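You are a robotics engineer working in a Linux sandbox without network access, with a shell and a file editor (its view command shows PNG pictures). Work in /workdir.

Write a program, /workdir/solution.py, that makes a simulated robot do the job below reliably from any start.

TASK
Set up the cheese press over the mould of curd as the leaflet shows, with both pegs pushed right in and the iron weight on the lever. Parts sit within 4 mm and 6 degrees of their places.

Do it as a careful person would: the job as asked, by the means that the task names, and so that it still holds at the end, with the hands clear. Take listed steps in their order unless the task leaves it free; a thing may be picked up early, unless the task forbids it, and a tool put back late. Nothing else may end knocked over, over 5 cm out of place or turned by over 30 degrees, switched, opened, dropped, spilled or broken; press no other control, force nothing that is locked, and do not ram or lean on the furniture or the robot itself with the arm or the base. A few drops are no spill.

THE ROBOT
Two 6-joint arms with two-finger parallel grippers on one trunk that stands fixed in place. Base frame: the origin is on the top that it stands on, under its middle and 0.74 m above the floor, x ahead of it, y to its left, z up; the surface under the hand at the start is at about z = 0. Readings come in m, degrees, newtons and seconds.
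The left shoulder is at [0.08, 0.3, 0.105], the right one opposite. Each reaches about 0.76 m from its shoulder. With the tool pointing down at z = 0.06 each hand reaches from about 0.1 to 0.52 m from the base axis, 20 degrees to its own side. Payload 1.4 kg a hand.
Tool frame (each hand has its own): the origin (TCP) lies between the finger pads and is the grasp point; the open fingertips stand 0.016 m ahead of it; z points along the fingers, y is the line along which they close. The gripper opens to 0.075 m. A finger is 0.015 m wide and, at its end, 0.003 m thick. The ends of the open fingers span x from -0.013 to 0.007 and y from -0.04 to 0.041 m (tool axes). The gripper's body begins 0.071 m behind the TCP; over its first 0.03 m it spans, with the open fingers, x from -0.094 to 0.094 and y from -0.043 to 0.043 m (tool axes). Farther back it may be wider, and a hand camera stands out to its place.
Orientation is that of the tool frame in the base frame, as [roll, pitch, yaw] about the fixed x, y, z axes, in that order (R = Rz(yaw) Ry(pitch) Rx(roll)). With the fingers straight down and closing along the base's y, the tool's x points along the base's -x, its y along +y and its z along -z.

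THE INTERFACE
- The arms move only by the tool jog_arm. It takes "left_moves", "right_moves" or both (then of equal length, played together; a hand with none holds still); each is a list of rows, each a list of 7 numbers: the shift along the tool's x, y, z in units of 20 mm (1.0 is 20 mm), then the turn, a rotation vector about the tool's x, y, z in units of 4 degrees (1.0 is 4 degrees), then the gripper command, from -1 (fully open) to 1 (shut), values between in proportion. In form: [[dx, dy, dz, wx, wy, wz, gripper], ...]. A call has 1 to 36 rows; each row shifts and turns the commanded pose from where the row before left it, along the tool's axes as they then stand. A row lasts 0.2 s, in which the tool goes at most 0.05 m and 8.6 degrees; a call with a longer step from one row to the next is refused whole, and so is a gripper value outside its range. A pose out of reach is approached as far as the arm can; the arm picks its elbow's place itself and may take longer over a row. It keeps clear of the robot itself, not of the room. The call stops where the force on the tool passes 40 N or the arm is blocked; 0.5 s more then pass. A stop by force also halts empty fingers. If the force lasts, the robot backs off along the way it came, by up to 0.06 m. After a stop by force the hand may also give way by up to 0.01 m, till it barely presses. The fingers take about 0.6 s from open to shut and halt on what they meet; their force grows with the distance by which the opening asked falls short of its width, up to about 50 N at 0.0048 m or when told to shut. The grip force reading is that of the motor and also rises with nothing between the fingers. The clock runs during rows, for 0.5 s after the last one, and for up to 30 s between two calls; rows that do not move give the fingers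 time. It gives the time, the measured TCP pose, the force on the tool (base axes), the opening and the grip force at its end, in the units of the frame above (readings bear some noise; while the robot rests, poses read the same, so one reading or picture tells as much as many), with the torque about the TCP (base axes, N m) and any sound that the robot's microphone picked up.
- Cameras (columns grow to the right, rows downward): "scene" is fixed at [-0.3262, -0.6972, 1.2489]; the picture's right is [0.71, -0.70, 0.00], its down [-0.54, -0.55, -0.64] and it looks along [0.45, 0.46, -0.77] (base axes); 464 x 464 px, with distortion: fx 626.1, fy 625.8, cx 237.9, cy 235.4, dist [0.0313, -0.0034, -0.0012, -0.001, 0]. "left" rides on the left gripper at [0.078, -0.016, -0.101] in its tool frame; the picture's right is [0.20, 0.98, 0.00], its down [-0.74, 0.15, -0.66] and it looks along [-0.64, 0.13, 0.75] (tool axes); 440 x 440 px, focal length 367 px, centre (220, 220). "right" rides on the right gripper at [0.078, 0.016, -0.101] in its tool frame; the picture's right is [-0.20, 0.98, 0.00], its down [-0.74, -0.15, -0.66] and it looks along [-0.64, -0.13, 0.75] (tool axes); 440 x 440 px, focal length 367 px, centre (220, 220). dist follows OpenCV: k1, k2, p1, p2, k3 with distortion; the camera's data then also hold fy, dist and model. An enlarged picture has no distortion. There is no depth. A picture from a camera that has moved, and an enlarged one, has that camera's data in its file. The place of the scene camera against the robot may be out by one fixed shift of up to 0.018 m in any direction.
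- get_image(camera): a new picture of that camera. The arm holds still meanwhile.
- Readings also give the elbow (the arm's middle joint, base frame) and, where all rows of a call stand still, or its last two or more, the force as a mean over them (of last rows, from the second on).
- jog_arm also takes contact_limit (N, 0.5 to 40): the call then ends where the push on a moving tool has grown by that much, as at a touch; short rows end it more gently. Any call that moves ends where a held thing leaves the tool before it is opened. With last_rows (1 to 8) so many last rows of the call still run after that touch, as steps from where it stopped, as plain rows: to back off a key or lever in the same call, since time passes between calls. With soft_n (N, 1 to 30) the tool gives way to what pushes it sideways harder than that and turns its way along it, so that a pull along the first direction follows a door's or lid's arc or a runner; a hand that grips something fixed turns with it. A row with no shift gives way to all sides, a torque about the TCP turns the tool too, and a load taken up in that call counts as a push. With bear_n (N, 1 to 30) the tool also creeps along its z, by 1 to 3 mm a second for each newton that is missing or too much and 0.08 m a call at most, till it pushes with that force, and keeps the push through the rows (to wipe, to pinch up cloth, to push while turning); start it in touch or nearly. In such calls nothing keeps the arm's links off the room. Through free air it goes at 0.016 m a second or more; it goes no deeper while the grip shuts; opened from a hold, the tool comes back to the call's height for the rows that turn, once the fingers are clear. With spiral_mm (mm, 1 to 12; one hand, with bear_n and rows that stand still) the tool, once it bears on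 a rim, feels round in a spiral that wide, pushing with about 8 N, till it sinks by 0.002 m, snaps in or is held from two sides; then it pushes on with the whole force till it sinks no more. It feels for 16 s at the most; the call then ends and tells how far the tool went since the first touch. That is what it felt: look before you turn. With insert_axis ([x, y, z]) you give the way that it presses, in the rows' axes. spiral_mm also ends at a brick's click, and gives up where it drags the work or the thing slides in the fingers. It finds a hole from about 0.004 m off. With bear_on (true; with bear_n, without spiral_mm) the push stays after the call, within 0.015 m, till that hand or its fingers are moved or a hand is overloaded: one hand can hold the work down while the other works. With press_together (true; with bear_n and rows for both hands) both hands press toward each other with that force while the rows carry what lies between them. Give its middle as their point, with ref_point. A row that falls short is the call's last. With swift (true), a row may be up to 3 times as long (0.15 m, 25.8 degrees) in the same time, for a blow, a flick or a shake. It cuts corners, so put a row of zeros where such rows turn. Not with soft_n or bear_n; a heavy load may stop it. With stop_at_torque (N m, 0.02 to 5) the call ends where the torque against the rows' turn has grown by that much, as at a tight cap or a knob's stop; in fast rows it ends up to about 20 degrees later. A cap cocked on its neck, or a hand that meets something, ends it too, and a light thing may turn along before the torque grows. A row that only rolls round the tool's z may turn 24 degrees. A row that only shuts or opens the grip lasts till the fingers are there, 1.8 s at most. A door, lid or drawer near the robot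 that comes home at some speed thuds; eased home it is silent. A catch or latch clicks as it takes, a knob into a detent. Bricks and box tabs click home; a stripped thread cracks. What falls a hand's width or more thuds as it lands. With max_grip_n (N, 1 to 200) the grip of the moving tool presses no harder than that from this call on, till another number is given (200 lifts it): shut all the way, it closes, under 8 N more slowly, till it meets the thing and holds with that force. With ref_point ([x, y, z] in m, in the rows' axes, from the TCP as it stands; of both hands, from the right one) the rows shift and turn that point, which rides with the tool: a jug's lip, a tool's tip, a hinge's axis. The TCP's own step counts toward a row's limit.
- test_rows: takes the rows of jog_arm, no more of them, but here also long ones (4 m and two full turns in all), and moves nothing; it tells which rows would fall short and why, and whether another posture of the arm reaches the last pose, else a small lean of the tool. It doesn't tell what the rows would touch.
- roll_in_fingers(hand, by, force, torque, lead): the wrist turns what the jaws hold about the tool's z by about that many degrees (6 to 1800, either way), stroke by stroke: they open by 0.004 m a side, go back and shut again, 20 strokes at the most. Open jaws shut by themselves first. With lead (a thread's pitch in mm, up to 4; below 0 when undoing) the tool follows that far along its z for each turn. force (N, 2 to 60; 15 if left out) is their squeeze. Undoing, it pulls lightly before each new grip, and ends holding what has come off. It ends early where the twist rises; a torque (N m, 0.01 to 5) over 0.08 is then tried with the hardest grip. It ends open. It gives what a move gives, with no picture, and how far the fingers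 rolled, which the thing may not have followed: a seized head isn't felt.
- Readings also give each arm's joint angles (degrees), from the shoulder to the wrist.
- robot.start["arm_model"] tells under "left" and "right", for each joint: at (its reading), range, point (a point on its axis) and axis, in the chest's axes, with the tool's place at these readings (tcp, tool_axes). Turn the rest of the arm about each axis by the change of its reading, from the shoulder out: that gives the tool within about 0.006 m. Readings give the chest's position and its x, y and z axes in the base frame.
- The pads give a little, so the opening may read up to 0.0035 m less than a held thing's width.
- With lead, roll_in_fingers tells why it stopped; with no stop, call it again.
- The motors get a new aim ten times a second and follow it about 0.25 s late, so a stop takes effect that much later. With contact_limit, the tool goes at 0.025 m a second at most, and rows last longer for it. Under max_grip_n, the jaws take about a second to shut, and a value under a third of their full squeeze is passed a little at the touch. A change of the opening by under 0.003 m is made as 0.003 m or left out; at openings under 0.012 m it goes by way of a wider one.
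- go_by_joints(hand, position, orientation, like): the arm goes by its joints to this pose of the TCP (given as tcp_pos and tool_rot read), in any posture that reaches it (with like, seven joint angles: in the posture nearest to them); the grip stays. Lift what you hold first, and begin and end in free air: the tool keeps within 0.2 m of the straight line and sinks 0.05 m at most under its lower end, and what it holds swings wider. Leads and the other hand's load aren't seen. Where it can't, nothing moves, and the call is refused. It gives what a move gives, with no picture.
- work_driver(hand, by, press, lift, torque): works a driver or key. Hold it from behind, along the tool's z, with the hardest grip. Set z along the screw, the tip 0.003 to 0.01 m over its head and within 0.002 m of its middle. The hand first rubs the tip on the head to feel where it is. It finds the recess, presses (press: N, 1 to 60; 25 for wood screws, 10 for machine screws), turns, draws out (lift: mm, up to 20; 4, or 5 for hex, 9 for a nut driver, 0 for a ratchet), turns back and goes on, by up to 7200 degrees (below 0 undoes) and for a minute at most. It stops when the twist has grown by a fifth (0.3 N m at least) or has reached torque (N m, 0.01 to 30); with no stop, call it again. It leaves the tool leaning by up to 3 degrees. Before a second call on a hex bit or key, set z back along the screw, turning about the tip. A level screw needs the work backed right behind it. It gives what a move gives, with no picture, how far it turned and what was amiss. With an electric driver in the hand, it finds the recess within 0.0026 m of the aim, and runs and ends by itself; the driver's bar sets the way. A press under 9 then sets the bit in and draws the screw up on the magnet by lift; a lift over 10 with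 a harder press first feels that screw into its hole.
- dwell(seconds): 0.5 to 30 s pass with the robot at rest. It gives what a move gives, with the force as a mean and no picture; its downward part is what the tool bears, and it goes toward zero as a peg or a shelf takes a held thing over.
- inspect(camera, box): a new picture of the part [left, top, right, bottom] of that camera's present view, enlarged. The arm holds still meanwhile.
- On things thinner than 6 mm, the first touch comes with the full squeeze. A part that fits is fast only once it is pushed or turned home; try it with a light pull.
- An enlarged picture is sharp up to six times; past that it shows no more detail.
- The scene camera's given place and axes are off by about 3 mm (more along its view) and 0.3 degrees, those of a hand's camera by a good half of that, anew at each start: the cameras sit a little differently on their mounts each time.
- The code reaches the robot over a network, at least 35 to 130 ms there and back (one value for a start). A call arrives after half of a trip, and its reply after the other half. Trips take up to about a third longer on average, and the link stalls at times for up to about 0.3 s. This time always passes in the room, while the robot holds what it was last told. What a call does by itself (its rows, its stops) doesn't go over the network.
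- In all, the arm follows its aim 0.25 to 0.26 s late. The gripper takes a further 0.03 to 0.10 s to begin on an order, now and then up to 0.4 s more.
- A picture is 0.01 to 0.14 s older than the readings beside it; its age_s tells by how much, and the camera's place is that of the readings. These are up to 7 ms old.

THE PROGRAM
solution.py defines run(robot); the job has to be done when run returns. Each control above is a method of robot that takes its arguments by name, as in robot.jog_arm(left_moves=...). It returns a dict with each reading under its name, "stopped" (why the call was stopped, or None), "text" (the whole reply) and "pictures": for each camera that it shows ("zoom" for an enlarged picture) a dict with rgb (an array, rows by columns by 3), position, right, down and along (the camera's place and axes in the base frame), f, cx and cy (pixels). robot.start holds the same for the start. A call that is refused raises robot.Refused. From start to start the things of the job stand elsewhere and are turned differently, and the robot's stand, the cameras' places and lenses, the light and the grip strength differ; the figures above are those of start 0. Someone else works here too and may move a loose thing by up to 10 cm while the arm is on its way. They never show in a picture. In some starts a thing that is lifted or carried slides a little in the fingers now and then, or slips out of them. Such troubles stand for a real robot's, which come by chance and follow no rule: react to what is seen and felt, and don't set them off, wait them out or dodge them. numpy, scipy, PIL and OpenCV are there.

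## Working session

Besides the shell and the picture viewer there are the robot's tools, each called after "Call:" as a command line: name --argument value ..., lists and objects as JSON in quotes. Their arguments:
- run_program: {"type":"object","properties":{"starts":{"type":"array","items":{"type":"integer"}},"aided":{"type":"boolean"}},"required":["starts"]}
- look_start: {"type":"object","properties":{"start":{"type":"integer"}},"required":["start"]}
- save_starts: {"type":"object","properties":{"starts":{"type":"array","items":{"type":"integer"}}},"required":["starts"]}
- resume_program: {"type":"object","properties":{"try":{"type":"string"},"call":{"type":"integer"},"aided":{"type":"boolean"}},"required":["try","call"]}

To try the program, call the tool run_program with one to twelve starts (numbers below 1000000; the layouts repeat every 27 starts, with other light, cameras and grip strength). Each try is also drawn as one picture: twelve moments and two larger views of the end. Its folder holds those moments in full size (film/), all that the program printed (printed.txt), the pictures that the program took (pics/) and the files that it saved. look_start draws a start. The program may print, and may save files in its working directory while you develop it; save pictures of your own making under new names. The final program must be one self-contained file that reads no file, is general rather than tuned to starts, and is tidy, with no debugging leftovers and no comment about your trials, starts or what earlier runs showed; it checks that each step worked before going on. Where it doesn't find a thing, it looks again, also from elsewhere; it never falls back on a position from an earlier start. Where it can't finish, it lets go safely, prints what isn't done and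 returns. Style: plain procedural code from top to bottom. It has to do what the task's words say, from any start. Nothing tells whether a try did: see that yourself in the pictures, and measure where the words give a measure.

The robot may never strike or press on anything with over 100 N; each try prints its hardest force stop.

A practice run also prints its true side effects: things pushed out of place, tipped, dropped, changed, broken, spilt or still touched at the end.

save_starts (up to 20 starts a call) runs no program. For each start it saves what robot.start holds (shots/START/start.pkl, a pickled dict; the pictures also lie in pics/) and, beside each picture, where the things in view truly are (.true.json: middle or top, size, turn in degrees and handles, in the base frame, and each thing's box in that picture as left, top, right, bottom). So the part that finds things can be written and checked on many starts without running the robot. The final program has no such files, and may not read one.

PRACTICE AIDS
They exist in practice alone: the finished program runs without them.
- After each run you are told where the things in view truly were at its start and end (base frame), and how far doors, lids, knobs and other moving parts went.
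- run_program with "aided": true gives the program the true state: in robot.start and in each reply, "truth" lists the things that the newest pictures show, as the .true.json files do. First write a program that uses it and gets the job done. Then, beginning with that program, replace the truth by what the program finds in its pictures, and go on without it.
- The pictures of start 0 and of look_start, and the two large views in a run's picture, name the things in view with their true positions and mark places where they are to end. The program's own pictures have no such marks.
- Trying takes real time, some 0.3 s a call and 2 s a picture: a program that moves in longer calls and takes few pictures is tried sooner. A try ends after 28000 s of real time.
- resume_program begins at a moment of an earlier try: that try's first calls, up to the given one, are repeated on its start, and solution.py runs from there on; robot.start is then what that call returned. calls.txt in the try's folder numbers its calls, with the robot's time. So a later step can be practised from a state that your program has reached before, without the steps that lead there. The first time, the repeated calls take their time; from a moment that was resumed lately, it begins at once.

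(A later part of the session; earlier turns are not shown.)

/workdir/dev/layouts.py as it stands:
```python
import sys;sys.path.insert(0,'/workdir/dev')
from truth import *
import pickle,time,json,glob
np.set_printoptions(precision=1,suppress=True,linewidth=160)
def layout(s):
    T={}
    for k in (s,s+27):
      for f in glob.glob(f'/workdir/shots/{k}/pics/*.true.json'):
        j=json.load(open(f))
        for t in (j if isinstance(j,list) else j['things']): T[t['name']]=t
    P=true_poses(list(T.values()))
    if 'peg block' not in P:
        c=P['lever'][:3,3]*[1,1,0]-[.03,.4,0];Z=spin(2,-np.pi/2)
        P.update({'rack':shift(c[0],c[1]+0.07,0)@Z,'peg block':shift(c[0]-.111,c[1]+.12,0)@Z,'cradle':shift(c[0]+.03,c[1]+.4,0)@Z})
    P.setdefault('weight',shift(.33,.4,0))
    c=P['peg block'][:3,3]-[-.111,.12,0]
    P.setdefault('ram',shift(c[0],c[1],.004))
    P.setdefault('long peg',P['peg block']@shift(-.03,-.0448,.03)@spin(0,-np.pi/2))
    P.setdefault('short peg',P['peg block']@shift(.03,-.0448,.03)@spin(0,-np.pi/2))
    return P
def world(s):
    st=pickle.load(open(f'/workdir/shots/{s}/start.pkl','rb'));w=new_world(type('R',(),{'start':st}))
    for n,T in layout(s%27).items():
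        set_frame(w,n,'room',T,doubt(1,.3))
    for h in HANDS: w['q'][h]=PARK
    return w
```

```bash
cd /workdir && cat src/p8b_search.py; awk '$1+0>566' runs/033_start59/log.txt | grep -a -v "BAD\|weigh \|   fit \|confirm\|path \|arrived\|TRUTH" | cut -c1-7,14-120 | head -70
```

```text
# ---------------------------------------------------------------- searching pictures

# Lightness, red against blue and red against green, less the table's; and their spreads.
TONES = {"wood": ((0.05, 0.73, 0.35), (0.4, 0.16, 0.07)), "dark": ((-0.47, 0.48, 0.3), (0.3, 0.16, 0.09)),
         "pale": ((0.5, 0.52, 0.17), (0.4, 0.17, 0.08)), "white": ((0.7, 0.22, 0.06), (0.3, 0.24, 0.08)),
         "paper": ((0.85, 0.05, 0.02), (0.35, 0.15, 0.08)), "steel": ((0.4, 0.05, 0.02), (0.7, 0.1, 0.05)),
         "iron": ((-0.5, 0.06, 0.04), (0.3, 0.1, 0.06)), "red": ((0, 1.05, 1), (0.5, 0.4, 0.35)),
         "cream": ((0.6, 0.4, 0.11), (0.4, 0.17, 0.08)),
         "blue": ((0.1, -0.6, -0.23), (0.5, 0.25, 0.18))}


# The most distinct things come first, and holders before what they hold.
SEARCH_ORDER = ("base", "mould", "leaflet", *POSTS, "peg block", "rack", "lever", "cradle", "rail",
                "dish", "follower", "weight", "ram", "long peg", "short peg")
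TABLE_AREA = ((0.36, 0), (0.38, 0.9))
CELLS = np.mgrid[0.03:0.72:0.04, -0.88:0.9:0.04, 0.02:0.03].reshape(3, -1).T
NOTHING = {"match": 0, "share": 0, "worth": 0}
FOUND, DOUBTED, SURE = 0.3, 0.2, 0.3
# How far a search goes: things as they usually stand, also lying over, or fallen anyhow.
USUAL, LYING, FALLEN = range(3)
# The turn that leaves a thing's outline much the same.
RIVALS = {"base": np.pi, "lever": np.pi, "drilled post": np.pi / 2, "plain post": np.pi / 2}


def grounded(name, T):
    """A thing's pose, shifted so that it touches the table with its middle over the origin."""
    return moved(T, -np.r_[apply(T, MIDDLE[name])[:2], apply(T, CORNERS[name])[:, 2].min()])


def rests(name):
    """The ways in which a thing can lie on a flat top, the usual one first; long sides along x."""
    side, edge = spin(1, np.pi / 2), spin(0, np.pi / 2)
    turns = [np.eye(4)]
    if "post" in name:
        turns += [side, edge @ side]
    elif name == "lever":
        turns += [spin(1, 2.3 * DEG), edge @ spin(2, 2.3 * DEG), inverse(edge) @ spin(2, -2.3 * DEG)]
    elif name in ("long peg", "short peg", "ram"):
        turns += [resting_pose(name)]
    elif name in ("rail", "weight", "follower", "mould"):
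        turns += [spin(1, 134 * DEG) if name == "follower" else edge]
    poses = [grounded(name, T) for T in turns]
    if name == "lever":
        poses[0] = moved(poses[0], 0.0052 * UP)
    return poses


def leaning(name):
    """The ways in which a thing lies with one end on something."""
    poses = rests(name)[name not in UPRIGHT + ("rail",):][:2]
    return [grounded(name, spin(1, tilt * DEG) @ T) for T in poses for tilt in (-22, 22)]


def pixel_grid(view, step):
    return np.mgrid[2:view["size"] - 2:step, 2:view["size"] - 2:step].reshape(2, -1).T


def tinted(w, view):
    """Adds to a view its tones less those of the table."""
    camera, uv = where(w, CAMERAS[view["camera"]]), pixel_grid(view, 8)
    rays = rays_through(view, uv)
    depth, stuff, _ = cast(seen_from(camera, scenery(w, view["camera"])), rays)
    off_middle = np.linalg.norm(apply(camera, rays * depth[:, None]) - (0.35, 0, 0), axis=1)
    u, v = uv[np.argsort(off_middle + 9 * (stuff != "table"))[:sum(stuff == "table") * 2 // 3 + 1]].T
    table = np.median(view["tones"][v, u], 0)
    return dict(view, tints=view["tones"] - np.clip(table, (0, -0.1, -0.05), (9, 0.22, 0.11)))


def likeness(tints, *stuffs):
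    """How well colours suit any of these stuffs."""
    misses = [(((tints - TONES[stuff][0]) / TONES[stuff][1]) ** 2).sum(-1) for stuff in stuffs]
    return np.exp(-np.min(misses, 0) / 4)


def fresh_colour(view, name, known):
    """How well each pixel suits a thing; less where a known thing accounts for it as well."""
    colour, uv = likeness(view["tints"], SHAPES[name][0]["stuff"]), pixel_grid(view, 4)
    stuffs, usual = cast(known, rays_through(view, uv))[1], np.zeros(colour.shape, np.float32)
    for stuff in set(stuffs) & set(TONES):
        u, v = uv[stuffs == stuff].T
        usual[v, u] = likeness(view["tints"][v, u], stuff) > 0.8 * colour[v, u]
    return colour * (1 - 0.3 * cv2.dilate(usual, np.ones((4, 4))))


def inner_points(name):
    balls = part_balls(name)[:len(part_balls(name)) if "peg" not in name else 3]
    return balls[np.linspace(0, len(balls) - 1, 16).astype(int), :3]


def rarity(marks, whole):
    """Weights that make each direction of an outline count alike, its ends as much as its sides."""
    ways, all_ways = (m["normal"] * np.where(m["outline"], m["outward"], 1)[:, None] for m in (marks, whole))
    return marks["length"] / (np.exp(6 * (ways @ all_ways.T - 1)) @ whole["length"] + 0.03 * whole["length"].sum())


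def candidates(w, view, name, poses, area):
    """Scores and poses of a thing that rests in one of these poses within an area (middle and
    half size); the best first, and no two alike."""
    camera = where(w, CAMERAS[view["camera"]])
    known = seen_from(camera, scenery(w, view["camera"], name))
    back, inner, colour = inverse(camera), inner_points(name), fresh_colour(view, name, known)
    grid = pixel_grid(view, 2)
    spread = 9 + int(view["f"] / 50)
    grid = grid[cv2.dilate(cv2.blur(colour, (3, 3)), np.ones((spread, spread)))[grid[:, 1], grid[:, 0]] > 0.5]
    rays, tiles = rays_through(view, grid), grid * 5 // view["size"] @ (1, 5)
    found = []
    for rest in poses:
        depth = (apply(rest, MIDDLE[name])[2] - camera[2, 3]) / np.minimum(rays @ camera[2, :3], -1e-3)
        places = apply(camera, rays * depth[:, None]) * [1, 1, 0]
        possible = (depth > 0.1) & (abs(places[:, :2] - area[0]) < area[1]).all(1)
        possible[possible] = depth[possible] < cast(known, rays[possible])[0]
        reach = np.linalg.norm(apply(rest, CORNERS[name])[:, :2], axis=1).max()
        for tile in np.unique(tiles[possible]):
            group = possible & (tiles == tile)
            centre, size = places[group].mean(0), reach * view["f"] / depth[group].mean()
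            blur = 2 if size < 30 else 3 if size < 80 else 5
            offsets = (places[group] - centre)[::1 + blur // 2, None] @ camera[:3, :3]
            count = 1 if name in ROUND and rest[2, 2] > 0.99 else int(max(2 * size / blur, 24))
            for heading in spin(2, np.arange(count) * 2 * np.pi / count):
                T = moved(heading @ rest, centre)
                uv = np.clip(pixels(view, apply(back @ T, inner) + offsets) + 0.5, 0, view["size"] - 1).astype(int)
                tint = colour[uv[..., 1], uv[..., 0]].mean(1)
                near = np.flatnonzero(tint > 0.3)
                marks = len(near) and edge_marks(view, name, back @ T, [("table", TABLE, back)], 30, True)
                if marks and len(marks["X"]) >= 12:
                    marks["kind"] *= apply(rest, CORNERS[name])[:, 2].min() < 0.02
                    support = edge_support(view, marks, pixels(view, marks["X"] + offsets[near]), blur)
                    score = tint[near] * np.average(support, 1, rarity(marks, marks) ** 0.5)
                    found.append((score.max(), moved(T, camera[:3, :3] @ offsets[near[score.argmax()], 0])))
    return sorted(found, key=lambda pair: -pair[0])


def unlike(found, name, count, far, turn):
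    """The first few of the (score, pose) pairs that lie or are turned this far apart."""
    kept, middle = [], shift(*MIDDLE[name])
    for _, T in found:
        if len(kept) < count and all(np.greater(gap(T @ middle, U @ middle), (far, turn)).any() for U in kept):
            kept.append(T)
    return kept


def draft(w):
    """A copy of what is known, to try a guess on."""
    return dict(w, frames=dict(w["frames"]), cov=w["cov"].copy(), errors=dict(w["errors"]))


def aimed(w, camera, name, T):
    """A draft in which a camera sees the middle of a thing where it would be at T."""
    w = draft(w)
    seen, slope, _ = relative(w, CAMERAS[camera], name)
    middle, wanted = (apply(U, MIDDLE[name]) for U in (seen, inverse(where(w, CAMERAS[camera])) @ T))
    rows = np.vstack([pixel_motion({"f": middle[2] / 0.004}, seen, middle[None])[0].T,
                      np.r_[0, 0, 0, T[2, :3]] / (6 * DEG)])
    correct(w, rows @ slope, (wanted * middle[2] / wanted[2] - middle) / 0.004, np.eye(3))
    return w


def supposing(w, camera, name, T, level):
    """A draft in which a thing is found anew at T."""
    w, about = draft(w), adjoint(pose(T[:3, :3].T))
    height, tilt = (10, 6) if level == FALLEN else (0.7, 0.2)
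    set_frame(w, name, "room", T, about @ doubt((200, 200, height), (tilt, tilt, 30)) @ about.T)
    return aimed(w, camera, name, T)


def clashes(w, name):
    """Whether a thing would lie inside another."""
    balls = np.c_[apply(where(w, name), inner_points(name)), np.zeros(16)]
    return (room_to_things(balls[:, None], obstacles(things(w, name, "leaflet"))) < 0.002).mean() > 0.3


def gripped_in_vain(w, name):
    """Whether the fingers have missed a thing twice where it is thought to be."""
    middle = apply(where(w, name), MIDDLE[name])
    return sum(np.linalg.norm(middle - miss) < 0.025 for miss in w["misses"][name]) > 1


def weigh(w, view, name, wanted=0.7):
    """Fits a thing in a draft. Tells how well its edges and its colour match a view and what
    share of its outline shows; the match is worth less if that is under the wanted share."""
    dev_record(w, view, name)  # DEV
    fit, parent = fit_in(w, view, name, 0), w["frames"][name][0]
    if not fit or fit["length"] < 150:
        return NOTHING
    believe(w, view, name, fit)
    camera = where(w, CAMERAS[view["camera"]])
    others = seen_from(camera, scenery(w, view["camera"], name))
    T, uv = inverse(camera) @ where(w, name), pixel_grid(view, 5)
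    holder = [item for item in others if item[0] in ("table", parent)]
    shown, whole = ({key: value[marks["outline"]] for key, value in marks.items()} for marks in
                    (edge_marks(view, name, T, others, 150), edge_marks(view, name, T, holder, 150, True)))
    _, stuff, owner = cast(others + [(name, SHAPES[name], T)], rays_through(view, uv))
    u, v = uv[(owner == name) & (stuff == SHAPES[name][0]["stuff"])].T
    if len(u) < 20 or min(len(shown["X"]), len(whole["X"])) < 12 or (parent == "room" and clashes(w, name)):
        return NOTHING
    weights = rarity(shown, whole)
    support = np.average(edge_support(view, shown, pixels(view, shown["X"]), 2), None, weights)
    stuffs = ("wood", "dark") if name in POSTS else (SHAPES[name][0]["stuff"],)
    tint = min(likeness(view["tints"][v, u], *stuffs).mean() / 0.55, 1)
    share = min(weights.sum() / rarity(whole, whole).sum(), 1)
    match = (fit["quality"] - 0.1 * max(fit["surprise"] - 3.5, 0)) * max(support, 0) * tint
    match *= 0.6 if gripped_in_vain(w, name) else 1
    dev_weigh(w, view, name, fit, match, support, tint, share)  # DEV
    return {"match": match, "share": share, "worth": match * min(share / wanted, 1), "draft": w,
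            "tint": np.median(view["tints"][v, u], 0)}


def best_of(guesses):
    return max(guesses, key=lambda guess: guess["worth"], default=NOTHING)


def close_up(w, camera, name):
    """An enlarged view of where a thing is thought to be; None if it wouldn't show."""
    square = window(w, camera, name, CORNERS[name])
    if square and marks_due(w, camera, square, name)["length"].sum() > 150:
        return tinted(w, snap(w, camera, square))
    return None


def homes(w, name):
    """Drafts with a thing in each of the places that are made for it."""
    places = []
    if name == "cradle" and "lever" in w["frames"]:
        lever = where(w, "lever")
        heading = spin(2, np.arctan2(lever[1, 0], lever[0, 0]))
        places = [("room", shift(*lever[:2, 3]) @ heading, doubt((8, 1, 0.5), (0.2, 0.2, 1)))]
    elif name == "lever" and "cradle" in w["frames"]:
        places = [("room", where(w, "cradle") @ spin(2, turn) @ rests(name)[0], doubt((8, 1, 1), (0.5, 0.3, 1)))
                  for turn in (0, np.pi)]
    elif name == "ram":
        places = [("rack", shift(x, 0, 0.004), doubt(1, 1.5)) for x in (0.07, 0, -0.07)]
    elif name in ("long peg", "short peg"):
        places = [("peg block", spin(2, turn) @ peg_seat(x, -45, 30), doubt((1, 1, 3), (2, 2, 0)))
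                  for turn in (0, np.pi) for x in (-30, 30)]
    if name == w["step"] and name in w["gripped"] and SEATS[name][0] in w["frames"]:
        anchor = SEATS[name][0]
        lefts = (0, HALF_WAY) if name == "long peg" else (0, 0.015) if name == "short peg" else (0,)
        places += [(anchor, inverse(where(w, anchor)) @ before_seat(w, name, left), doubt(4, 2)) for left in lefts]
    drafts = []
    for parent, T, spread in places:
        if parent == "room" or parent in w["frames"]:
            drafts.append(draft(w))
            set_frame(drafts[-1], name, parent, T, spread)
    return drafts


def guesses(w, view, name, level):
    """Weighs the places where a thing may be in a view: its homes, the table, the top of the
    base, and leaning or lying on other things."""
    camera, poses = view["camera"], rests(name)
    for trial in homes(w, name):
        close = close_up(trial, camera, name)
        yield [weigh(trial, close, name, 0.25)] if close else []
    raised = [moved(T, 0.046 * UP) for T in poses]
    searches = [] if level == USUAL and name in ("ram", "long peg", "short peg") else [(poses[:1], TABLE_AREA)]
    if level == LYING and name in SEATS and "base" in w["frames"]:
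        searches += [(raised, (where(w, "base")[:2, 3], 0.17))]
    if level >= LYING:
        searches += [(poses[1:], TABLE_AREA)]
    if level == FALLEN:
        searches += [(raised, TABLE_AREA), (leaning(name), TABLE_AREA)]
    for poses, area in searches:
        found = [pair for pair in candidates(w, view, name, poses, area) if pair[0] > 0.14]
        for T in unlike(found, name, 3, 0.04, np.inf):
            close, middle = close_up(supposing(w, camera, name, T, LYING), camera, name), apply(T, MIDDLE[name])
            near = candidates(w, close, name, poses, (middle[:2], 0.03)) if close else []
            yield [weigh(supposing(w, camera, name, U, level), close, name) for U in unlike(near, name, 4, 0.01, 0.3)]


def accept(w, name, guess):
    w.update({key: guess["draft"][key] for key in ("frames", "cov", "errors")})
    w["tints"].setdefault(name, []).append(guess["tint"])


def find_in(w, camera, names, level):
    """Searches a camera's view for things; tells which were found."""
    view, found = tinted(w, snap(w, camera)), []
    for name in names:
        best = NOTHING
        for some in guesses(w, view, name, level):
            best = best_of([best] + some)
            if best["worth"] > 1.5 * FOUND:
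                break
        note(w, "find", camera, name, float(best["worth"]), dev_error(best["draft"], name) if best["worth"] else "")  # DEV
        if best["worth"] > FOUND:
            accept(w, name, best)
            w["faith"][name], w["lead"][name] = min(best["worth"] - DOUBTED, 0.7 * SURE), 0.02
            found.append(name)
        elif best["worth"] > 0.1 and best["match"] > DOUBTED:
            w["hints"].append(apply(where(best["draft"], name), MIDDLE[name]))
    return found


def nearness(point, reach):
    return np.exp(-((CELLS - point)[:, :2] ** 2).sum(1) / reach ** 2)


def still_unseen(w, camera, unseen, spot):
    """How much each cell of the table is worth another look, after a look toward a spot."""
    hidden = 0.9 - 0.7 * nearness(spot, 0.15)
    unseen = unseen * np.where(in_sight(w, camera, CELLS), 0.5 if camera == "scene" else 0.25, hidden)
    while w["hints"]:
        near = nearness(w["hints"].pop(), 0.1)
        unseen += 2 * unseen.max() * near * 0.2 ** w["hinted"]
        w["hinted"] += near
    return unseen / unseen.max()


def forget(w, name):
    """Drops a thing that isn't where it was thought to be, unless it is a part of what is built."""
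    if w["done"] and name in w["done"] + ["base"]:
        return
    for other, (parent, _) in list(w["frames"].items()):
        if parent == name:
            forget(w, other)
    for key in ("frames", "tints", "faith"):
        w[key].pop(name)


def turned_round(w, name):
    """A draft with a thing turned the other way that it may seem to stand."""
    w, middle = draft(w), shift(*MIDDLE[name])
    rehang(w, name, w["frames"][name][0], wobble(w, name, 1), middle @ spin(2, RIVALS[name]) @ inverse(middle))
    return w


def confirm(w, camera, name):
    """Checks a find from another side, and forgets one that isn't there."""
    view, T = close_up(w, camera, name), where(w, name)
    if view is None:
        return
    middle, about = apply(T, MIDDLE[name]), adjoint(shift(*-MIDDLE[name]))[:3]
    blur = np.sqrt(np.trace(about @ relative(w, CAMERAS[camera], name)[2] @ about.T))
    drafts = [draft(w)]
    if blur > 0.012:
        found = candidates(w, view, name, [moved(T, -middle * [1, 1, 0])], (middle[:2], 2 * blur + 0.02))
        found = [(score, U) for score, U in found if gap(T, U)[1] < 12 * DEG and score > 0.16]
        drafts = [aimed(w, camera, name, U) for U in unlike(found, name, 3, 0.015, np.inf)]
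    rivals = [turned_round(trial, name) for trial in drafts if name in RIVALS]
    guess, rival = (best_of([weigh(trial, view, name) for trial in some]) for some in (drafts, rivals))
    if guess["match"] < 1.5 * FOUND and guess["share"] > 0.4 and blur < 0.012:
        trial = draft(w)
        loosen(trial, name, wobble(w, name, 4))
        freer = weigh(trial, view, name)
        guess = freer if freer["match"] > guess["match"] + 0.15 else guess
    if rivals:
        w["lead"][name] += (guess["match"] - rival["match"]) * min(guess["share"], rival["share"]) ** 2
        if w["lead"][name] < 0:
            guess, w["lead"][name] = rival, -w["lead"][name]
    if guess["worth"] > FOUND if blur > 0.012 else guess["match"] > DOUBTED + 0.05:
        accept(w, name, guess)
    elif blur > 0.012:
        return
    w["faith"][name] = min(w["faith"][name] + (guess["match"] - DOUBTED) * guess["share"] ** 2, 2 * SURE)
    note(w, "confirm", camera, name, float(guess["match"]), float(guess["share"]), blur / MM, "faith", w["faith"][name], w["lead"][name])  # DEV
    if w["faith"][name] < 0:
        forget(w, name)


def look_from_above(w, points, weights):
    """Takes a hand's camera high over the points that weigh most, and checks all that it sees."""
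    near = np.exp(-((points[:, None] - points) ** 2).sum(-1) / 0.15 ** 2)
    spot = points[np.argmax(near @ weights * weights ** 0.2)]
    hand = overlook(w, spot, points, weights)
    for name in SEARCH_ORDER:
        if name in w["frames"] and name not in w["astray"] and not holder_of(w, name):
            confirm(w, hand, name)
    return hand, spot


def missing(w):
    return [name for name in SEARCH_ORDER if name not in w["frames"]]


def sort_posts(w):
    """Names the posts by their wood: the drilled one is the darker."""
    drilled, plain = (np.mean(w["tints"][post], 0) @ (1, 3, -3) if post in w["frames"] else 0.85 for post in POSTS)
    note(w, "POSTS", drilled, plain)  # DEV
    if drilled > plain:
        names = dict(zip(POSTS, POSTS[::-1]))
        for key in ("frames", "block", "tints", "faith", "lead"):
            w[key] = {names.get(name, name): value for name, value in w[key].items()}


def tour(w, looks, level):
    """Looks over the table till each thing is found and has been seen from more than one side."""
    find_in(w, "scene", missing(w), level)
    unseen, patience = still_unseen(w, "scene", 1, np.zeros(3)), dict.fromkeys(SEARCH_ORDER, 1.0)
    for _ in range(looks):
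        sort_posts(w)
        unsure = [name for name in SEARCH_ORDER if w["faith"].get(name, 1) < SURE and patience[name] > 0.3]
        note(w, "TOUR", unsure, missing(w))  # DEV
        if not unsure and not missing(w):
            break
        middle = np.mean([T[1, 3] for _, T in things(w)] + [0])
        points = np.vstack([CELLS] + [apply(where(w, name), inner_points(name) * (1.1, 1.1, 1)) for name in unsure])
        weights = np.r_[unseen * np.exp(-((CELLS[:, 1] - middle) / 0.62) ** 4) * bool(missing(w)),
                        np.repeat([2 * patience[name] for name in unsure], 16)]
        hand, spot = look_from_above(w, points, weights)
        for name, seen in zip(unsure, in_sight(w, hand, points[len(CELLS):]).reshape(-1, 16)):
            patience[name] *= 0.95 - 0.35 * seen.mean()
        for name in find_in(w, hand, missing(w), level):
            patience[name] = 1.0
            confirm(w, "scene", name)
        unseen = still_unseen(w, hand, unseen, spot)


def find_all(w):
    """Finds the things: first as they usually stand, then however they may lie."""
    tour(w, 7, USUAL)
    tour(w, 22, LYING)
    sort_posts(w)
    sideways = np.concatenate([apply(T, CORNERS[name])[:, 1] for name, T in things(w)] + [[0]])
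    w["span"] = sideways.min(), sideways.max()
    w["cov"] *= 2


def survey(w, name, looks):
    """Measures a thing with the free hands' cameras from so many sides, or more till it is sure
    to be there; False if it isn't."""
    w["floor"] = 0.0
    for hand in sorted(2 * HANDS, key=lambda hand: gap(shift(*shoulder(hand)), where(w, name))[0]):
        if name in w["frames"] and not w["held"][hand] and (looks > 0 or w["faith"][name] < SURE):
            make_way(w, hand)
            if watch(w, hand, [name], CORNERS[name], lead_doubt(w, name, MIDDLE[name], "room", 0)):
                confirm(w, hand, name)
                look_round(w, hand)
                looks -= 1
    return w["faith"].get(name, 0) > 0.8 * SURE


def find_anew(w, camera, name):
    """Searches a camera's view for a thing, and keeps the find only if other views bear it out."""
    if not find_in(w, camera, [name], FALLEN):
        return False
    sure = survey(w, name, 2)
    if not sure and name in w["frames"]:
        forget(w, name)
    return sure


def swung(w, name, angle):
    """A draft in which a held thing has swung about the line along which the fingers close."""
    w, (hand, T) = draft(w), w["frames"][name]
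    w["frames"][name] = (hand, spin(1, angle) @ T)
    loosen(w, name, wobble(w, name, 4))
    return w


def sits_as_before(w, name):
    """Checks how a held thing sits in the fingers; False if it has left them, or is found to have swung."""
    if not holds(w, holder_of(w, name)):
        return False
    loosen(w, name, wobble(w, name, 0.7))
    seen = [look(w, camera, [name], slides=ANY_SLIDE) for camera in CAMERAS]
    if any(seen) and False not in seen:
        return True
    views = [tinted(w, snap(w, camera)) for camera in CAMERAS]
    angles = sorted(np.arange(-88, 89, 8) * DEG, key=abs)
    tries = [[weigh(swung(w, name, angle), view, name, 0.25) for view in views] for angle in angles]
    worths = [sum(guess["worth"] for guess in some) for some in tries]
    best = best_of(tries[np.argmax(worths)])
    note(w, "SWUNG?", name, seen, angles[np.argmax(worths)] / DEG, np.array(worths) * 10)  # DEV
    if best["worth"] < FOUND or max(worths) < worths[0] + 0.15:
        return True
    accept(w, name, best)
    hand, T = w["frames"][name]
    w["load"][hand] = (NEWTONS[name], apply(T, MIDDLE[name]))
    return False


def seek(w, name):
    """Looks for a thing that isn't where it was: from where the cameras are, then from above."""
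    note(w, "SEEK", name)  # DEV
    middle = where(w, name)[:3, 3] if name in w["frames"] else (0.36, 0, 0)
    unseen, w["hinted"] = 1 / (1 + (np.linalg.norm((CELLS - middle)[:, :2], axis=1) / 0.15) ** 3), 0
    if any(find_anew(w, camera, name) for camera in CAMERAS):
        return True
    for attempt in range(14):
        for hand in HANDS:
            if not w["held"][hand] and where(w, hand)[2, 3] < TALLEST:
                rise(w, hand)
        w["floor"], camera = TALLEST, "scene"
        if attempt:
            camera, spot = look_from_above(w, CELLS, unseen)
        else:
            for hand in HANDS:
                make_way(w, hand)
        if find_anew(w, camera, name):
            return True
        unseen = still_unseen(w, camera, unseen, spot if attempt else np.zeros(3))
    w["floor"] = 0.0
    return False
 566.6 watch right ['follower'] 40 2.0 [0.6 0.6 0.7]
 569.3 ROUTE follower 0.2 0 0
 569.3 TAKE follower right [-0.  -4.2 33.4] [ 0.1  0.  -1. ] 1
 580.7 at grasp 0.45 [ 0.2  0.7  0.7 -0.1 -0.5 -0. ] [ 0.2 -0.5 -2.6]
 583.5 at grasp 0.2 [ 4.7  0.4 -8.1 -0.8  0.6 -0.5] [ 3.1  0.3 -8.9]
 583.5 BLOCKED True 9.32
 586.7 ROUTE follower 0.2 0 0
 586.7 TAKE follower right [-2.1 -3.6 33.4] [ 0.1 -0.1 -1. ] 5
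 597.2 at grasp 0.45 [-0.6 -0.5  1.8  0.4  0.1  0.3] [-0.1 -0.2  2.7]
 599.0 at grasp 0.2 [-0.1  0.3  0.4  0.1 -0.  -0.1] [ 0.1 -0.1  2.5]
 600.0 at grasp 0 [ 0.1 -0.1 -0.1 -0.  -0.   0. ] [ 0.1 -0.1  2.4]
 602.0 closed 0.0 40.4
 607.0 ROUTE follower 0.11 0 0
 607.0 TAKE follower right [-0.  -4.2 33.4] [ 0.1  0.  -1. ] 1
 617.7 at grasp 0.45 [-1.8 -0.1  0.3 -0.3 -0.3  0.4] [-0.   0.4 -2.7]
 620.7 at grasp 0.2 [-0.2 -0.2  1.4  0.   0.1 -0.3] [ 0.1  0.1 -0.5]
 625.9 at grasp 0 [-0.   0.1  2.1  0.2  0.3 -0.1] [0.2 0.  1.6]
 628.1 closed 0.0 42.7
 633.9 SEEK follower
 633.9 find scene follower 0.14 WRONG 510mm 71d
 633.9 find left follower 0.0 
 633.9 find right follower 0.06 WRONG 162mm 58d
 653.7 find scene follower 0.34 WRONG 13mm 59d
 653.7 watch left ['follower'] 40 11.07 [1.9 1.9 2.2]
 675.2 watch left ['follower'] 40 11.07 [2. 2. 2.]
 692.4 overlook [390. -40.  20.] [(np.float64(27.1), 4), (np.float64(24.6), 2)] 63.94
 699.2 find left follower 0.31 WRONG 14mm 96d
 699.2 watch left ['follower'] 40 3.25 [1.6 1.6 1.6]
 727.0 watch left ['follower'] 40 3.25 [1.5 1.6 1.7]
 735.2 overlook [390. -80.  20.] [(np.float64(36.0), 15), (np.float64(29.3), 3)] 91.11
 743.5 find left follower 0.18 WRONG 163mm 58d
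 743.5 overlook [270. 160.  20.] [(np.float64(0.0), 0), (np.float64(31.2), 18)] 124.54
 758.5 find right follower 0.13 WRONG 165mm 59d
 758.5 overlook [ 230. -200.   20.] [(np.float64(35.9), 17), (np.float64(0.0), 0)] 108.44
 784.6 find left follower 0.26 WRONG 18mm 98d
 784.6 overlook [310.  80.  20.] [(np.float64(21.9), 1), (np.float64(21.4), 5)] 57.75
 820.2 find left follower 0.43 WRONG 17mm 98d
 820.2 watch left ['follower'] 40 3.39 [1.6 1.6 1.6]
 856.1 watch left ['follower'] 40 3.39 [1.4 1.5 1.5]
 864.6 overlook [430.  40.  20.] [(np.float64(17.4), 9), (np.float64(20.9), 11)] 90.72
 875.8 find right follower 0.17 WRONG 165mm 58d
 875.8 overlook [670.  40.  20.] [(np.float64(6.2), 37), (np.float64(7.5), 35)] 110.36
 898.7 find right follower 0.26 WRONG 168mm 59d
 898.7 overlook [390. -80.  20.] [(np.float64(15.4), 15), (np.float64(10.9), 3)] 69.61
 941.8 find left follower 0.28 WRONG 13mm 98d
 941.8 overlook [270.  80.  20.] [(np.float64(0.0), 0), (np.float64(26.3), 2)] 133.99
 986.1 find right follower 0.12 WRONG 146mm 84d
 986.1 overlook [350. -80.  20.] [(np.float64(16.3), 14), (np.float64(6.4), 1)] 107.52
1016.1 find left follower 0.18 WRONG 18mm 98d
1016.1 overlook [150. 360.  20.] [(np.float64(0.0), 0), (np.float64(16.4), 19)] 98.39
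1059.2 find right follower 0.05 WRONG 7mm 125d
1059.2 overlook [ 110. -320.   20.] [(np.float64(14.0), 24), (np.float64(0.0), 0)] 78.93
1084.4 find left follower 0.01 WRONG 441mm 92d
1084.4 overlook [670. 200.  20.] [(np.float64(5.0), 35), (np.float64(2.6), 12)] 64.48
1094.5 find left follower 0.31 WRONG 18mm 97d
1094.5 watch left ['follower'] 40 5.07 [1.7 1.8 1.8]
1121.9 watch left ['follower'] 40 5.07 [1.6 1.6 1.6]
1129.4 EXAMINE mould [0.3 1.4] 1.43
1129.4 watch left ['base', 'mould'] 40 1.43 [0.7 0.8 0.8]
1140.9 EXAMINE mould [0.3 1.5] 0.34
1140.9 EXAMINE mould [0.3 1.5] 0.34
1140.9 EXAMINE mould [0.3 1.5] 0.34
1140.9 EXAMINE dish [-0.1  1.5] 0.36
1140.9 EXAMINE dish [-0.1  1.5] 0.36
1140.9 EXAMINE dish [-0.1  1.5] 0.36
1140.9 EXAMINE dish [-0.1  1.5] 0.36
1148.0 overlook [373.4 -51.2  82.6] [(np.float64(2.0), 40), (np.float64(1.8), 4)] 2
1154.5 CHECK dish [-1.3  0.3 -0.1 -0.1  0.   0. ] True
1154.5 CHECK mould [ 1.6 -0.7  0.2 -0.1 -0.1  0.2] True
```

```bash
cd /workdir && cat tools/pic.py | head -30; grep -a -n "get_image\|inspect" runs/033_start59/calls.txt | awk -F: '$1>325' | head -40 | cut -c1-90
```

```text
import sys,glob
def pic(run,call):
    lines=[l.split() for l in open(run+'/calls.txt')]
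    k=sum(1 for l in lines[:call] if l[-1]=='inspect')
    return sorted(glob.glob(run+'/pics/*_zoom.png'),key=lambda f:int(f.split('/')[-1].split('_')[0]))[k-1]
if __name__=='__main__':
    print(' '.join(pic(sys.argv[1],int(c)) for c in sys.argv[2:]))
326:326 418.1 s inspect
327:327 419.5 s inspect
328:328 420.7 s inspect
329:329 422.4 s inspect
330:330 423.7 s inspect
331:331 425.6 s inspect
332:332 426.9 s inspect
333:333 427.1 s inspect
337:337 438.1 s inspect
338:338 438.4 s inspect
339:339 438.9 s inspect
340:340 439.6 s inspect
341:341 440.4 s inspect
342:342 441.1 s inspect
343:343 442.3 s inspect
344:344 443.7 s inspect
345:345 445.1 s inspect
346:346 447.6 s inspect
347:347 449.2 s inspect
348:348 451.1 s inspect
351:351 459.5 s inspect
352:352 459.8 s inspect
353:353 460.0 s inspect
354:354 460.2 s inspect
355:355 460.4 s inspect
356:356 460.7 s inspect
357:357 460.9 s inspect
358:358 461.1 s inspect
359:359 461.3 s inspect
360:360 461.7 s inspect
361:361 463.5 s inspect
362:362 465.7 s inspect
365:365 473.7 s inspect
366:366 474.0 s inspect
367:367 474.2 s inspect
368:368 474.5 s inspect
369:369 474.8 s inspect
370:370 475.0 s inspect
371:371 475.2 s inspect
372:372 475.4 s inspect
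```

```bash
cd /workdir && cat dev/restore.py | head -60; cat tools/montage.py; awk '$2+0>459 && $2+0<565 && $NF=="inspect"' runs/033_start59/calls.txt | awk '{printf "%s@%s ", $1, $2}'; ls runs/033_start59 | head -20
```

```text
import sys;sys.path.insert(0,'/workdir/dev')
from layouts import *
def states(run):
    f=open(f'/workdir/runs/{run}/fits.pkl','rb')
    while True:
        try: yield pickle.load(f)
        except EOFError: return
def restore(run,call=10**9):
    last=None
    for s in states(run):
        if s['call']>call: break
        last=s
    st=pickle.load(open('/workdir/shots/0/start.pkl','rb'));w=new_world(type('R',(),{'start':st}))
    w.update(last['w'])
    ys=np.concatenate([apply(T,CORNERS[n])[:,1] for n,T in things(w)]);w['span']=(ys.min(),ys.max())
    w['log']=sys.stdout
    return w
import sys
from PIL import Image, ImageDraw
def montage(files,out,cols,size=None,labels=None):
    ims=[Image.open(f).convert('RGB') if isinstance(f,str) else Image.fromarray(f) for f in files]
    if size: ims=[i.resize((size,int(size*i.size[1]/i.size[0])),Image.LANCZOS) for i in ims]
    w=max(i.size[0] for i in ims);h=max(i.size[1] for i in ims)
    rows=(len(ims)+cols-1)//cols
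    M=Image.new('RGB',(w*cols,h*rows))
    d=ImageDraw.Draw(M)
    for k,i in enumerate(ims):
        M.paste(i,((k%cols)*w,(k//cols)*h))
        l=labels[k] if labels else (files[k][-32:] if isinstance(files[k],str) else str(k))
        d.text(((k%cols)*w+2,(k//cols)*h+2),l,fill=(255,255,0))
    M.save(out)
if __name__=='__main__':
    montage(sys.argv[4:],sys.argv[1],int(sys.argv[2]),int(sys.argv[3]) or None)
351@459.5 352@459.8 353@460.0 354@460.2 355@460.4 356@460.7 357@460.9 358@461.1 359@461.3 360@461.7 361@463.5 362@465.7 365@473.7 366@474.0 367@474.2 368@474.5 369@474.8 370@475.0 371@475.2 372@475.4 373@475.6 374@476.2 375@478.4 376@481.1 377@487.4 380@496.7 381@497.0 384@500.6 385@501.0 389@513.3 390@513.6 391@513.8 392@514.0 393@514.3 394@514.5 395@514.8 396@515.0 397@515.1 398@515.6 399@517.3 400@519.2 401@520.7 406@538.1 407@538.4 408@538.7 409@538.9 410@539.2 411@539.4 412@539.6 413@539.9 414@540.2 415@540.4 416@540.7 417@540.9 418@541.0 419@541.5 420@542.5 421@543.7 422@545.5 423@547.3 424@549.4 425@552.2 calls.txt
film
film.png
fits
fits.pkl
log.txt
pics
printed.txt
sent.pkl
solution.py
weighs.pkl
```

```bash
cd /workdir && python3 tools/montage.py v/a.png 4 300 $(python3 tools/pic.py runs/033_start59 360 361 362 374 375 377 398 399 400 419 420 421)
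```

```text
(no output)
```

View /workdir/v/a.png

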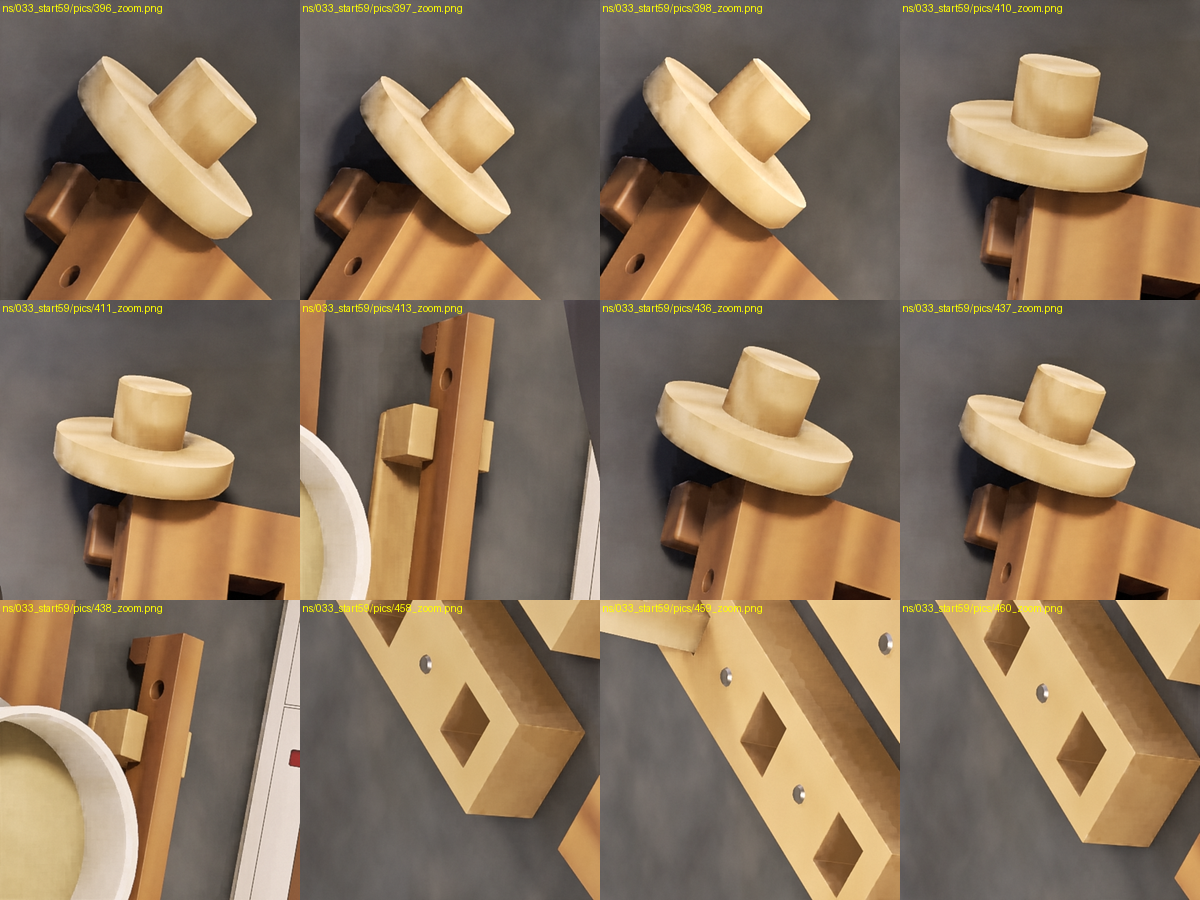

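```bash
cd /workdir && awk '$1+0>1780' runs/033_start95/log.txt | grep -a -v "BAD\|weigh \|   fit \|confirm\|path \|arrived\|overlook\|EXAMINE\|CHECK" | grep -a -v "TRUTH [^w]" | cut -c1-7,14-140 | head -70
```

```text
1780.9 at grasp 0.2 [-0.6 -0.4  1.3 -0.1  0.3  0.2] [-4.4 -1.1 -1.7]
1783.0 at grasp 0 [ 0.8  0.5  0.1 -0.3  0.1 -0.1] [-7.8 -1.9 -2.4]
1785.0 closed 21.7 51.7
1786.3 LEVEL [0.9 0.2 6.7] [0.2 5.1 0.3] [-9.8 -1.8 -0.7]
1788.7 LEVEL [1.1 1.8 0.5] [ 0.3  0.7 -0.1] [-11.9  -2.6  -2.2]
1790.0 LEVEL [0.1 0.4 0.3] [-0.2  0.1  0.1] [-16.4  -3.   -2.2]
1792.2 line up short peg [48.8  3.1] 0.58
1795.9 line up short peg [47.   1.3] 0.82
1800.0 line up short peg [47.5  3.5] 0.95
1804.0 line up short peg [46.3  1.3] 1.01
1806.2 line up short peg [48.   0.3] 1.02
1806.2 drive [48.   0.3] -0.1 0.0 [-0.1  0.7 -0. ] 0.0
1807.7 drive [45.   4.8] 0.2 0.2 [ 0.1  0.3 -0.2] 0.6
1808.5 drive [43.5  3.8] -0.2 0.0 [-0.2  1.3  0.1] 0.5
1809.3 drive [42.7  1.9] -0.6 0.0 [-0.6  2.5  0.2] 0.2
1810.2 drive [41.8  1.5] -1.0 0.0 [-0.9  3.4  0.4] 0.2
1811.2 drive [36.9  2.5] 0.6 0.0 [ 0.4 -1.  -0.2] 0.3
1812.4 drive [32.4  1.2] 0.7 0.0 [ 0.4 -0.9 -0.6] 0.4
1813.7 drive [27.4  1. ] 0.6 0.0 [ 0.3 -0.6 -0.8] 0.4
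1814.9 drive [23.4  1.3] 0.2 0.0 [-0.   0.7 -0.7] 0.4
1816.0 drive [20.7  0.6] 1.0 0.0 [ 0.7 -0.9 -0.4] 0.4
1821.7 drive [20.5  0.2] 0.9 0.0 [ 0.6 -0.9 -0.3] 0.3
1823.7 drive [18.4  0.6] 0.2 0.0 [-0.   0.9 -0.1] 0.3
1824.7 drive [15.8  0.2] 0.8 0.0 [ 0.5 -0.3 -0.4] 0.4
1824.7 drive [15.8  0.2] 0.8 0.0 [ 0.5 -0.3 -0.4] 0.4
1826.3 drive [10.2  0.4] 1.2 0.0 [ 0.8 -1.2 -0.6] 0.4
1827.5 drive [6.6 0.7] 0.7 0.0 [ 0.3 -0.2 -0.7] 0.5
1828.5 drive [1.6 0.2] 1.7 0.0 [ 1.2 -2.1 -0.8] 0.3
1829.6 drive [-2.3  0.6] 0.8 0.0 [ 0.5 -0.1 -0.7] 0.3
1829.6 driven [-2.3  0.6]
1845.4 RESULT short peg [ 0.3  0.  -0.   0.4  0.5  0.1] True
1845.4 ROUTE weight 1.69 0 0
1845.4 TAKE weight right [-2.1 -3.7 22.4] [ 0.3  0.5 -0.8] 0
1874.1 at grasp 0.45 [-2.3 -0.1  0.7  0.1 -0.3  0.1] [ 0.4  1.2 -2.2]
1876.7 at grasp 0.2 [-0.   1.1 -0.1 -0.2  0.1  0.1] [ 1.5  2.7 -3.6]
1882.0 at grasp 0 [ 1.9  0.5  0.3 -0.   0.4 -0.1] [ 1.2  2.1 -3.2]
1884.1 closed 49.3 52.1
1886.6 lift [ 1.1  0.   1.1 -0.1  0.1  0. ] [-0.9 -1.3  1.9] 49.3
1888.4 lift [ 0.1 -0.5  0.8  0.1  0.1  0.1] [-0.8 -1.5  2.1] 49.3
1888.4 ROUTE weight 3.38 0 0
1888.4 PUT IN weight right [ 0.5 -0.3 -0.8] [-25.  -20.1  93.2  64.7  95.2   5.7]
1893.3 STOPPED stopped in row 9 (right hand): the held thing left the tool; the commanded pose is now the measured one
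1893.3 TRUTH weight [-352.3  115.8   17. ] -85.0 0 [0.0, 0.033] believed [-319.9  106.5  249.5]
1893.3 LOST weight
1899.2 SEEK weight
1899.2 find scene weight 0.3 WRONG 459mm 88d
1928.0 watch left ['weight'] 0 10.58 []
1928.0 watch left ['weight'] 0 10.58 []
1928.0 watch right ['weight'] 18 10.58 [2.1 2.2 2.2]
1938.3 find left weight 0.0 
1938.3 find right weight 0.11 WRONG 660mm 16d
1970.8 find scene weight 0.28 WRONG 459mm 85d
2001.4 find right weight 0.13 WRONG 784mm 89d
2031.7 find right weight 0.7 ok 9mm 5d
2040.8 watch left ['weight'] 40 5.08 [1.8 1.9 1.9]
2048.8 watch left ['weight'] 40 2.82 [1.1 1.1 1.2]
2052.6 ROUTE weight 1.69 0 0
2052.6 TAKE weight right [-3.  -3.  22.4] [ 0.5  0.5 -0.8] 0
2080.7 at grasp 0.45 [-0.6  0.3 -0.2 -0.1 -0.  -0. ] [ 0.9  0.7 -1.2]
2082.3 at grasp 0.2 [ 0.2  0.7 -0.8 -0.1  0.3 -0.1] [ 1.4  1.2 -1.6]
2083.7 at grasp 0 [ 0.8  0.4  0.2  0.3 -0.3 -0.2] [ 0.9  0.8 -1.5]
2085.7 closed 48.6 51.9
2090.6 lift [-2.5  0.  -2.  -0.  -0.3  0.1] [-1.2 -1.3  2.4] 48.6
2093.1 lift [ 0.5  0.1 -0.   0.1  0.1 -0.1] [-2.2 -2.3  3.7] 48.6
2093.1 ROUTE weight 3.38 0 0
2093.1 PUT IN weight right [ 0.6 -0.2 -0.8] [-30.7 -20.3  93.3  64.2  81.8 -10.3]
2106.4 STOPPED stopped in row 36 (right hand): the held thing left the tool; the commanded pose is now the measured one
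2106.4 TRUTH weight [-64.7 363.   20. ] 179.0 180 [0.003, 0.036] believed [ 31.1 121.2 373.4]
2106.4 LOST weight
2112.3 SEEK weight
```

View /workdir/runs/033_start95/film.png

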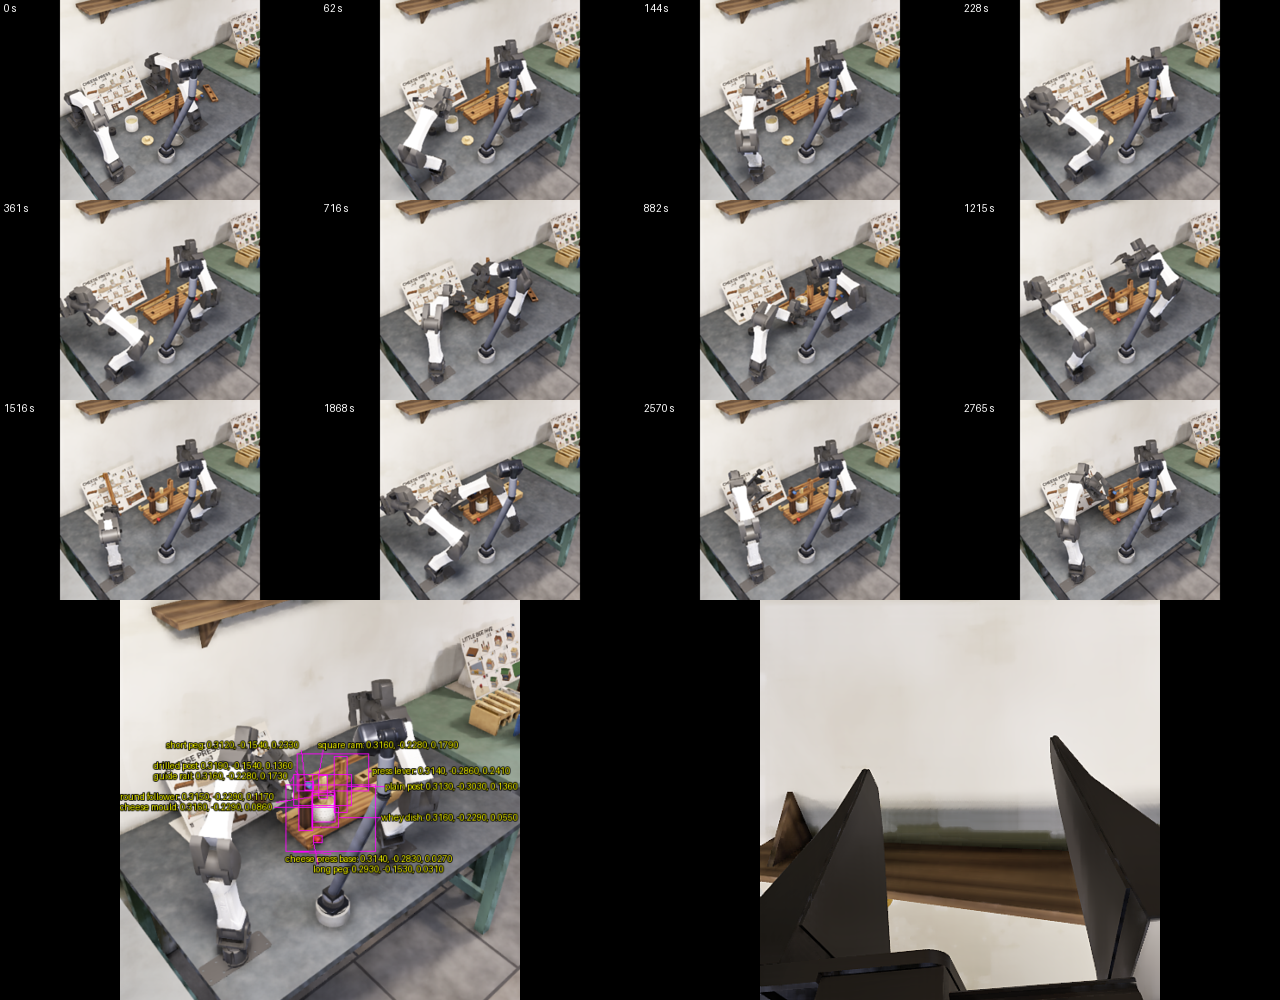

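```bash
cd /workdir && for d in runs/02[0-9]_* runs/03*; do [ -f $d/log.txt ] || continue; grep -a -B14 " LOST " $d/log.txt | grep -a "LOST\|STOPPED" | cut -c1-7,14-50 | tr '\n' ' ' | sed 's/stopped in //g; s/: the.\{0,9\}//g' | awk -v d=${d#runs/} 'NF{print d, $0}'; done; ls -d runs/02[0-9]_* runs/03* | wc -l; grep -n "NEWTONS" src/p2*.py src/p7*.py | head -4
```

```text
023_start17  847.3 STOPPED row 32 (right hand  847.3 LOST ram 
023_start41  869.3 STOPPED row 11 (right hand  869.3 LOST ram 
024_start1  472.6 LOST follower  693.5 LOST plain post 1016.1 LOST long peg 1627.6 LOST short peg 
024_start12  309.9 LOST dish  459.8 LOST mould 
024_start2  355.3 LOST mould  619.6 LOST drilled post  815.1 LOST plain post 1120.8 LOST rail 1304.2 LOST ram 
024_start5  356.7 LOST dish 1140.0 LOST mould 
024_start7  400.9 LOST dish  709.8 STOPPED row 5 (left hand):  709.8 LOST drilled post 1075.6 LOST plain post 
024_start8  315.3 LOST dish  456.3 LOST mould  899.1 LOST long peg 
026_start20  822.7 STOPPED row 7 (right hand)  822.7 LOST rail 
026_start23  985.6 STOPPED row 13 (right hand  985.6 LOST ram 
027_start20  316.7 STOPPED row 5 (left hand):  316.7 LOST mould 
027_start5  315.4 STOPPED row 7 (left hand):  315.4 LOST mould  456.0 STOPPED row 13 (left hand)  456.0 LOST mould  757.1 STOPPED row 10 (right hand  757.1 LOST follower 
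028_start25 1820.7 STOPPED row 9 (right hand) 1820.7 LOST weight 1923.6 STOPPED row 6 (right hand) 1926.0 LOST weight 
028_start34  639.6 STOPPED row 9 (left hand):  639.6 LOST follower 
028_start57  842.6 STOPPED row 14 (right hand  842.6 LOST rail  886.8 STOPPED row 6 (right hand)  886.8 LOST rail 
029_start17 1273.7 STOPPED row 11 (left hand) 1273.7 LOST weight 
029_start34  624.2 STOPPED row 36 (right hand  624.2 LOST drilled post 
030_start24  347.6 STOPPED row 6 (right hand)  349.1 LOST dish 
030_start60  711.0 STOPPED row 9 (left hand):  711.0 LOST follower 1292.8 STOPPED row 7 (right hand) 1292.8 LOST rail 
032_start54 1786.9 STOPPED row 19 (left hand) 1786.9 LOST weight 
032_start68 1104.8 STOPPED row 14 (right hand 1104.8 LOST ram 
033_start59  408.6 STOPPED row 10 (right hand  408.6 LOST follower 
033_start74 1209.0 STOPPED row 6 (right hand) 1209.0 LOST rail 
033_start95 1893.3 STOPPED row 9 (right hand) 1893.3 LOST weight 2106.4 STOPPED row 36 (right hand 2106.4 LOST weight 
84
src/p7_grasps.py:3:NEWTONS = {"base": 8.5, "dish": 1.0, "mould": 2.5, "follower": 0.5, "drilled post": 1.2,
src/p7_grasps.py:88:GRASPS = {name: grasp_table(name) for name in NEWTONS}
src/p7_grasps.py:189:    return NEWTONS[name] * abs((np.cross(lever, UP) * tools[..., :3, 1]).sum(-1)) / 0.15
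```

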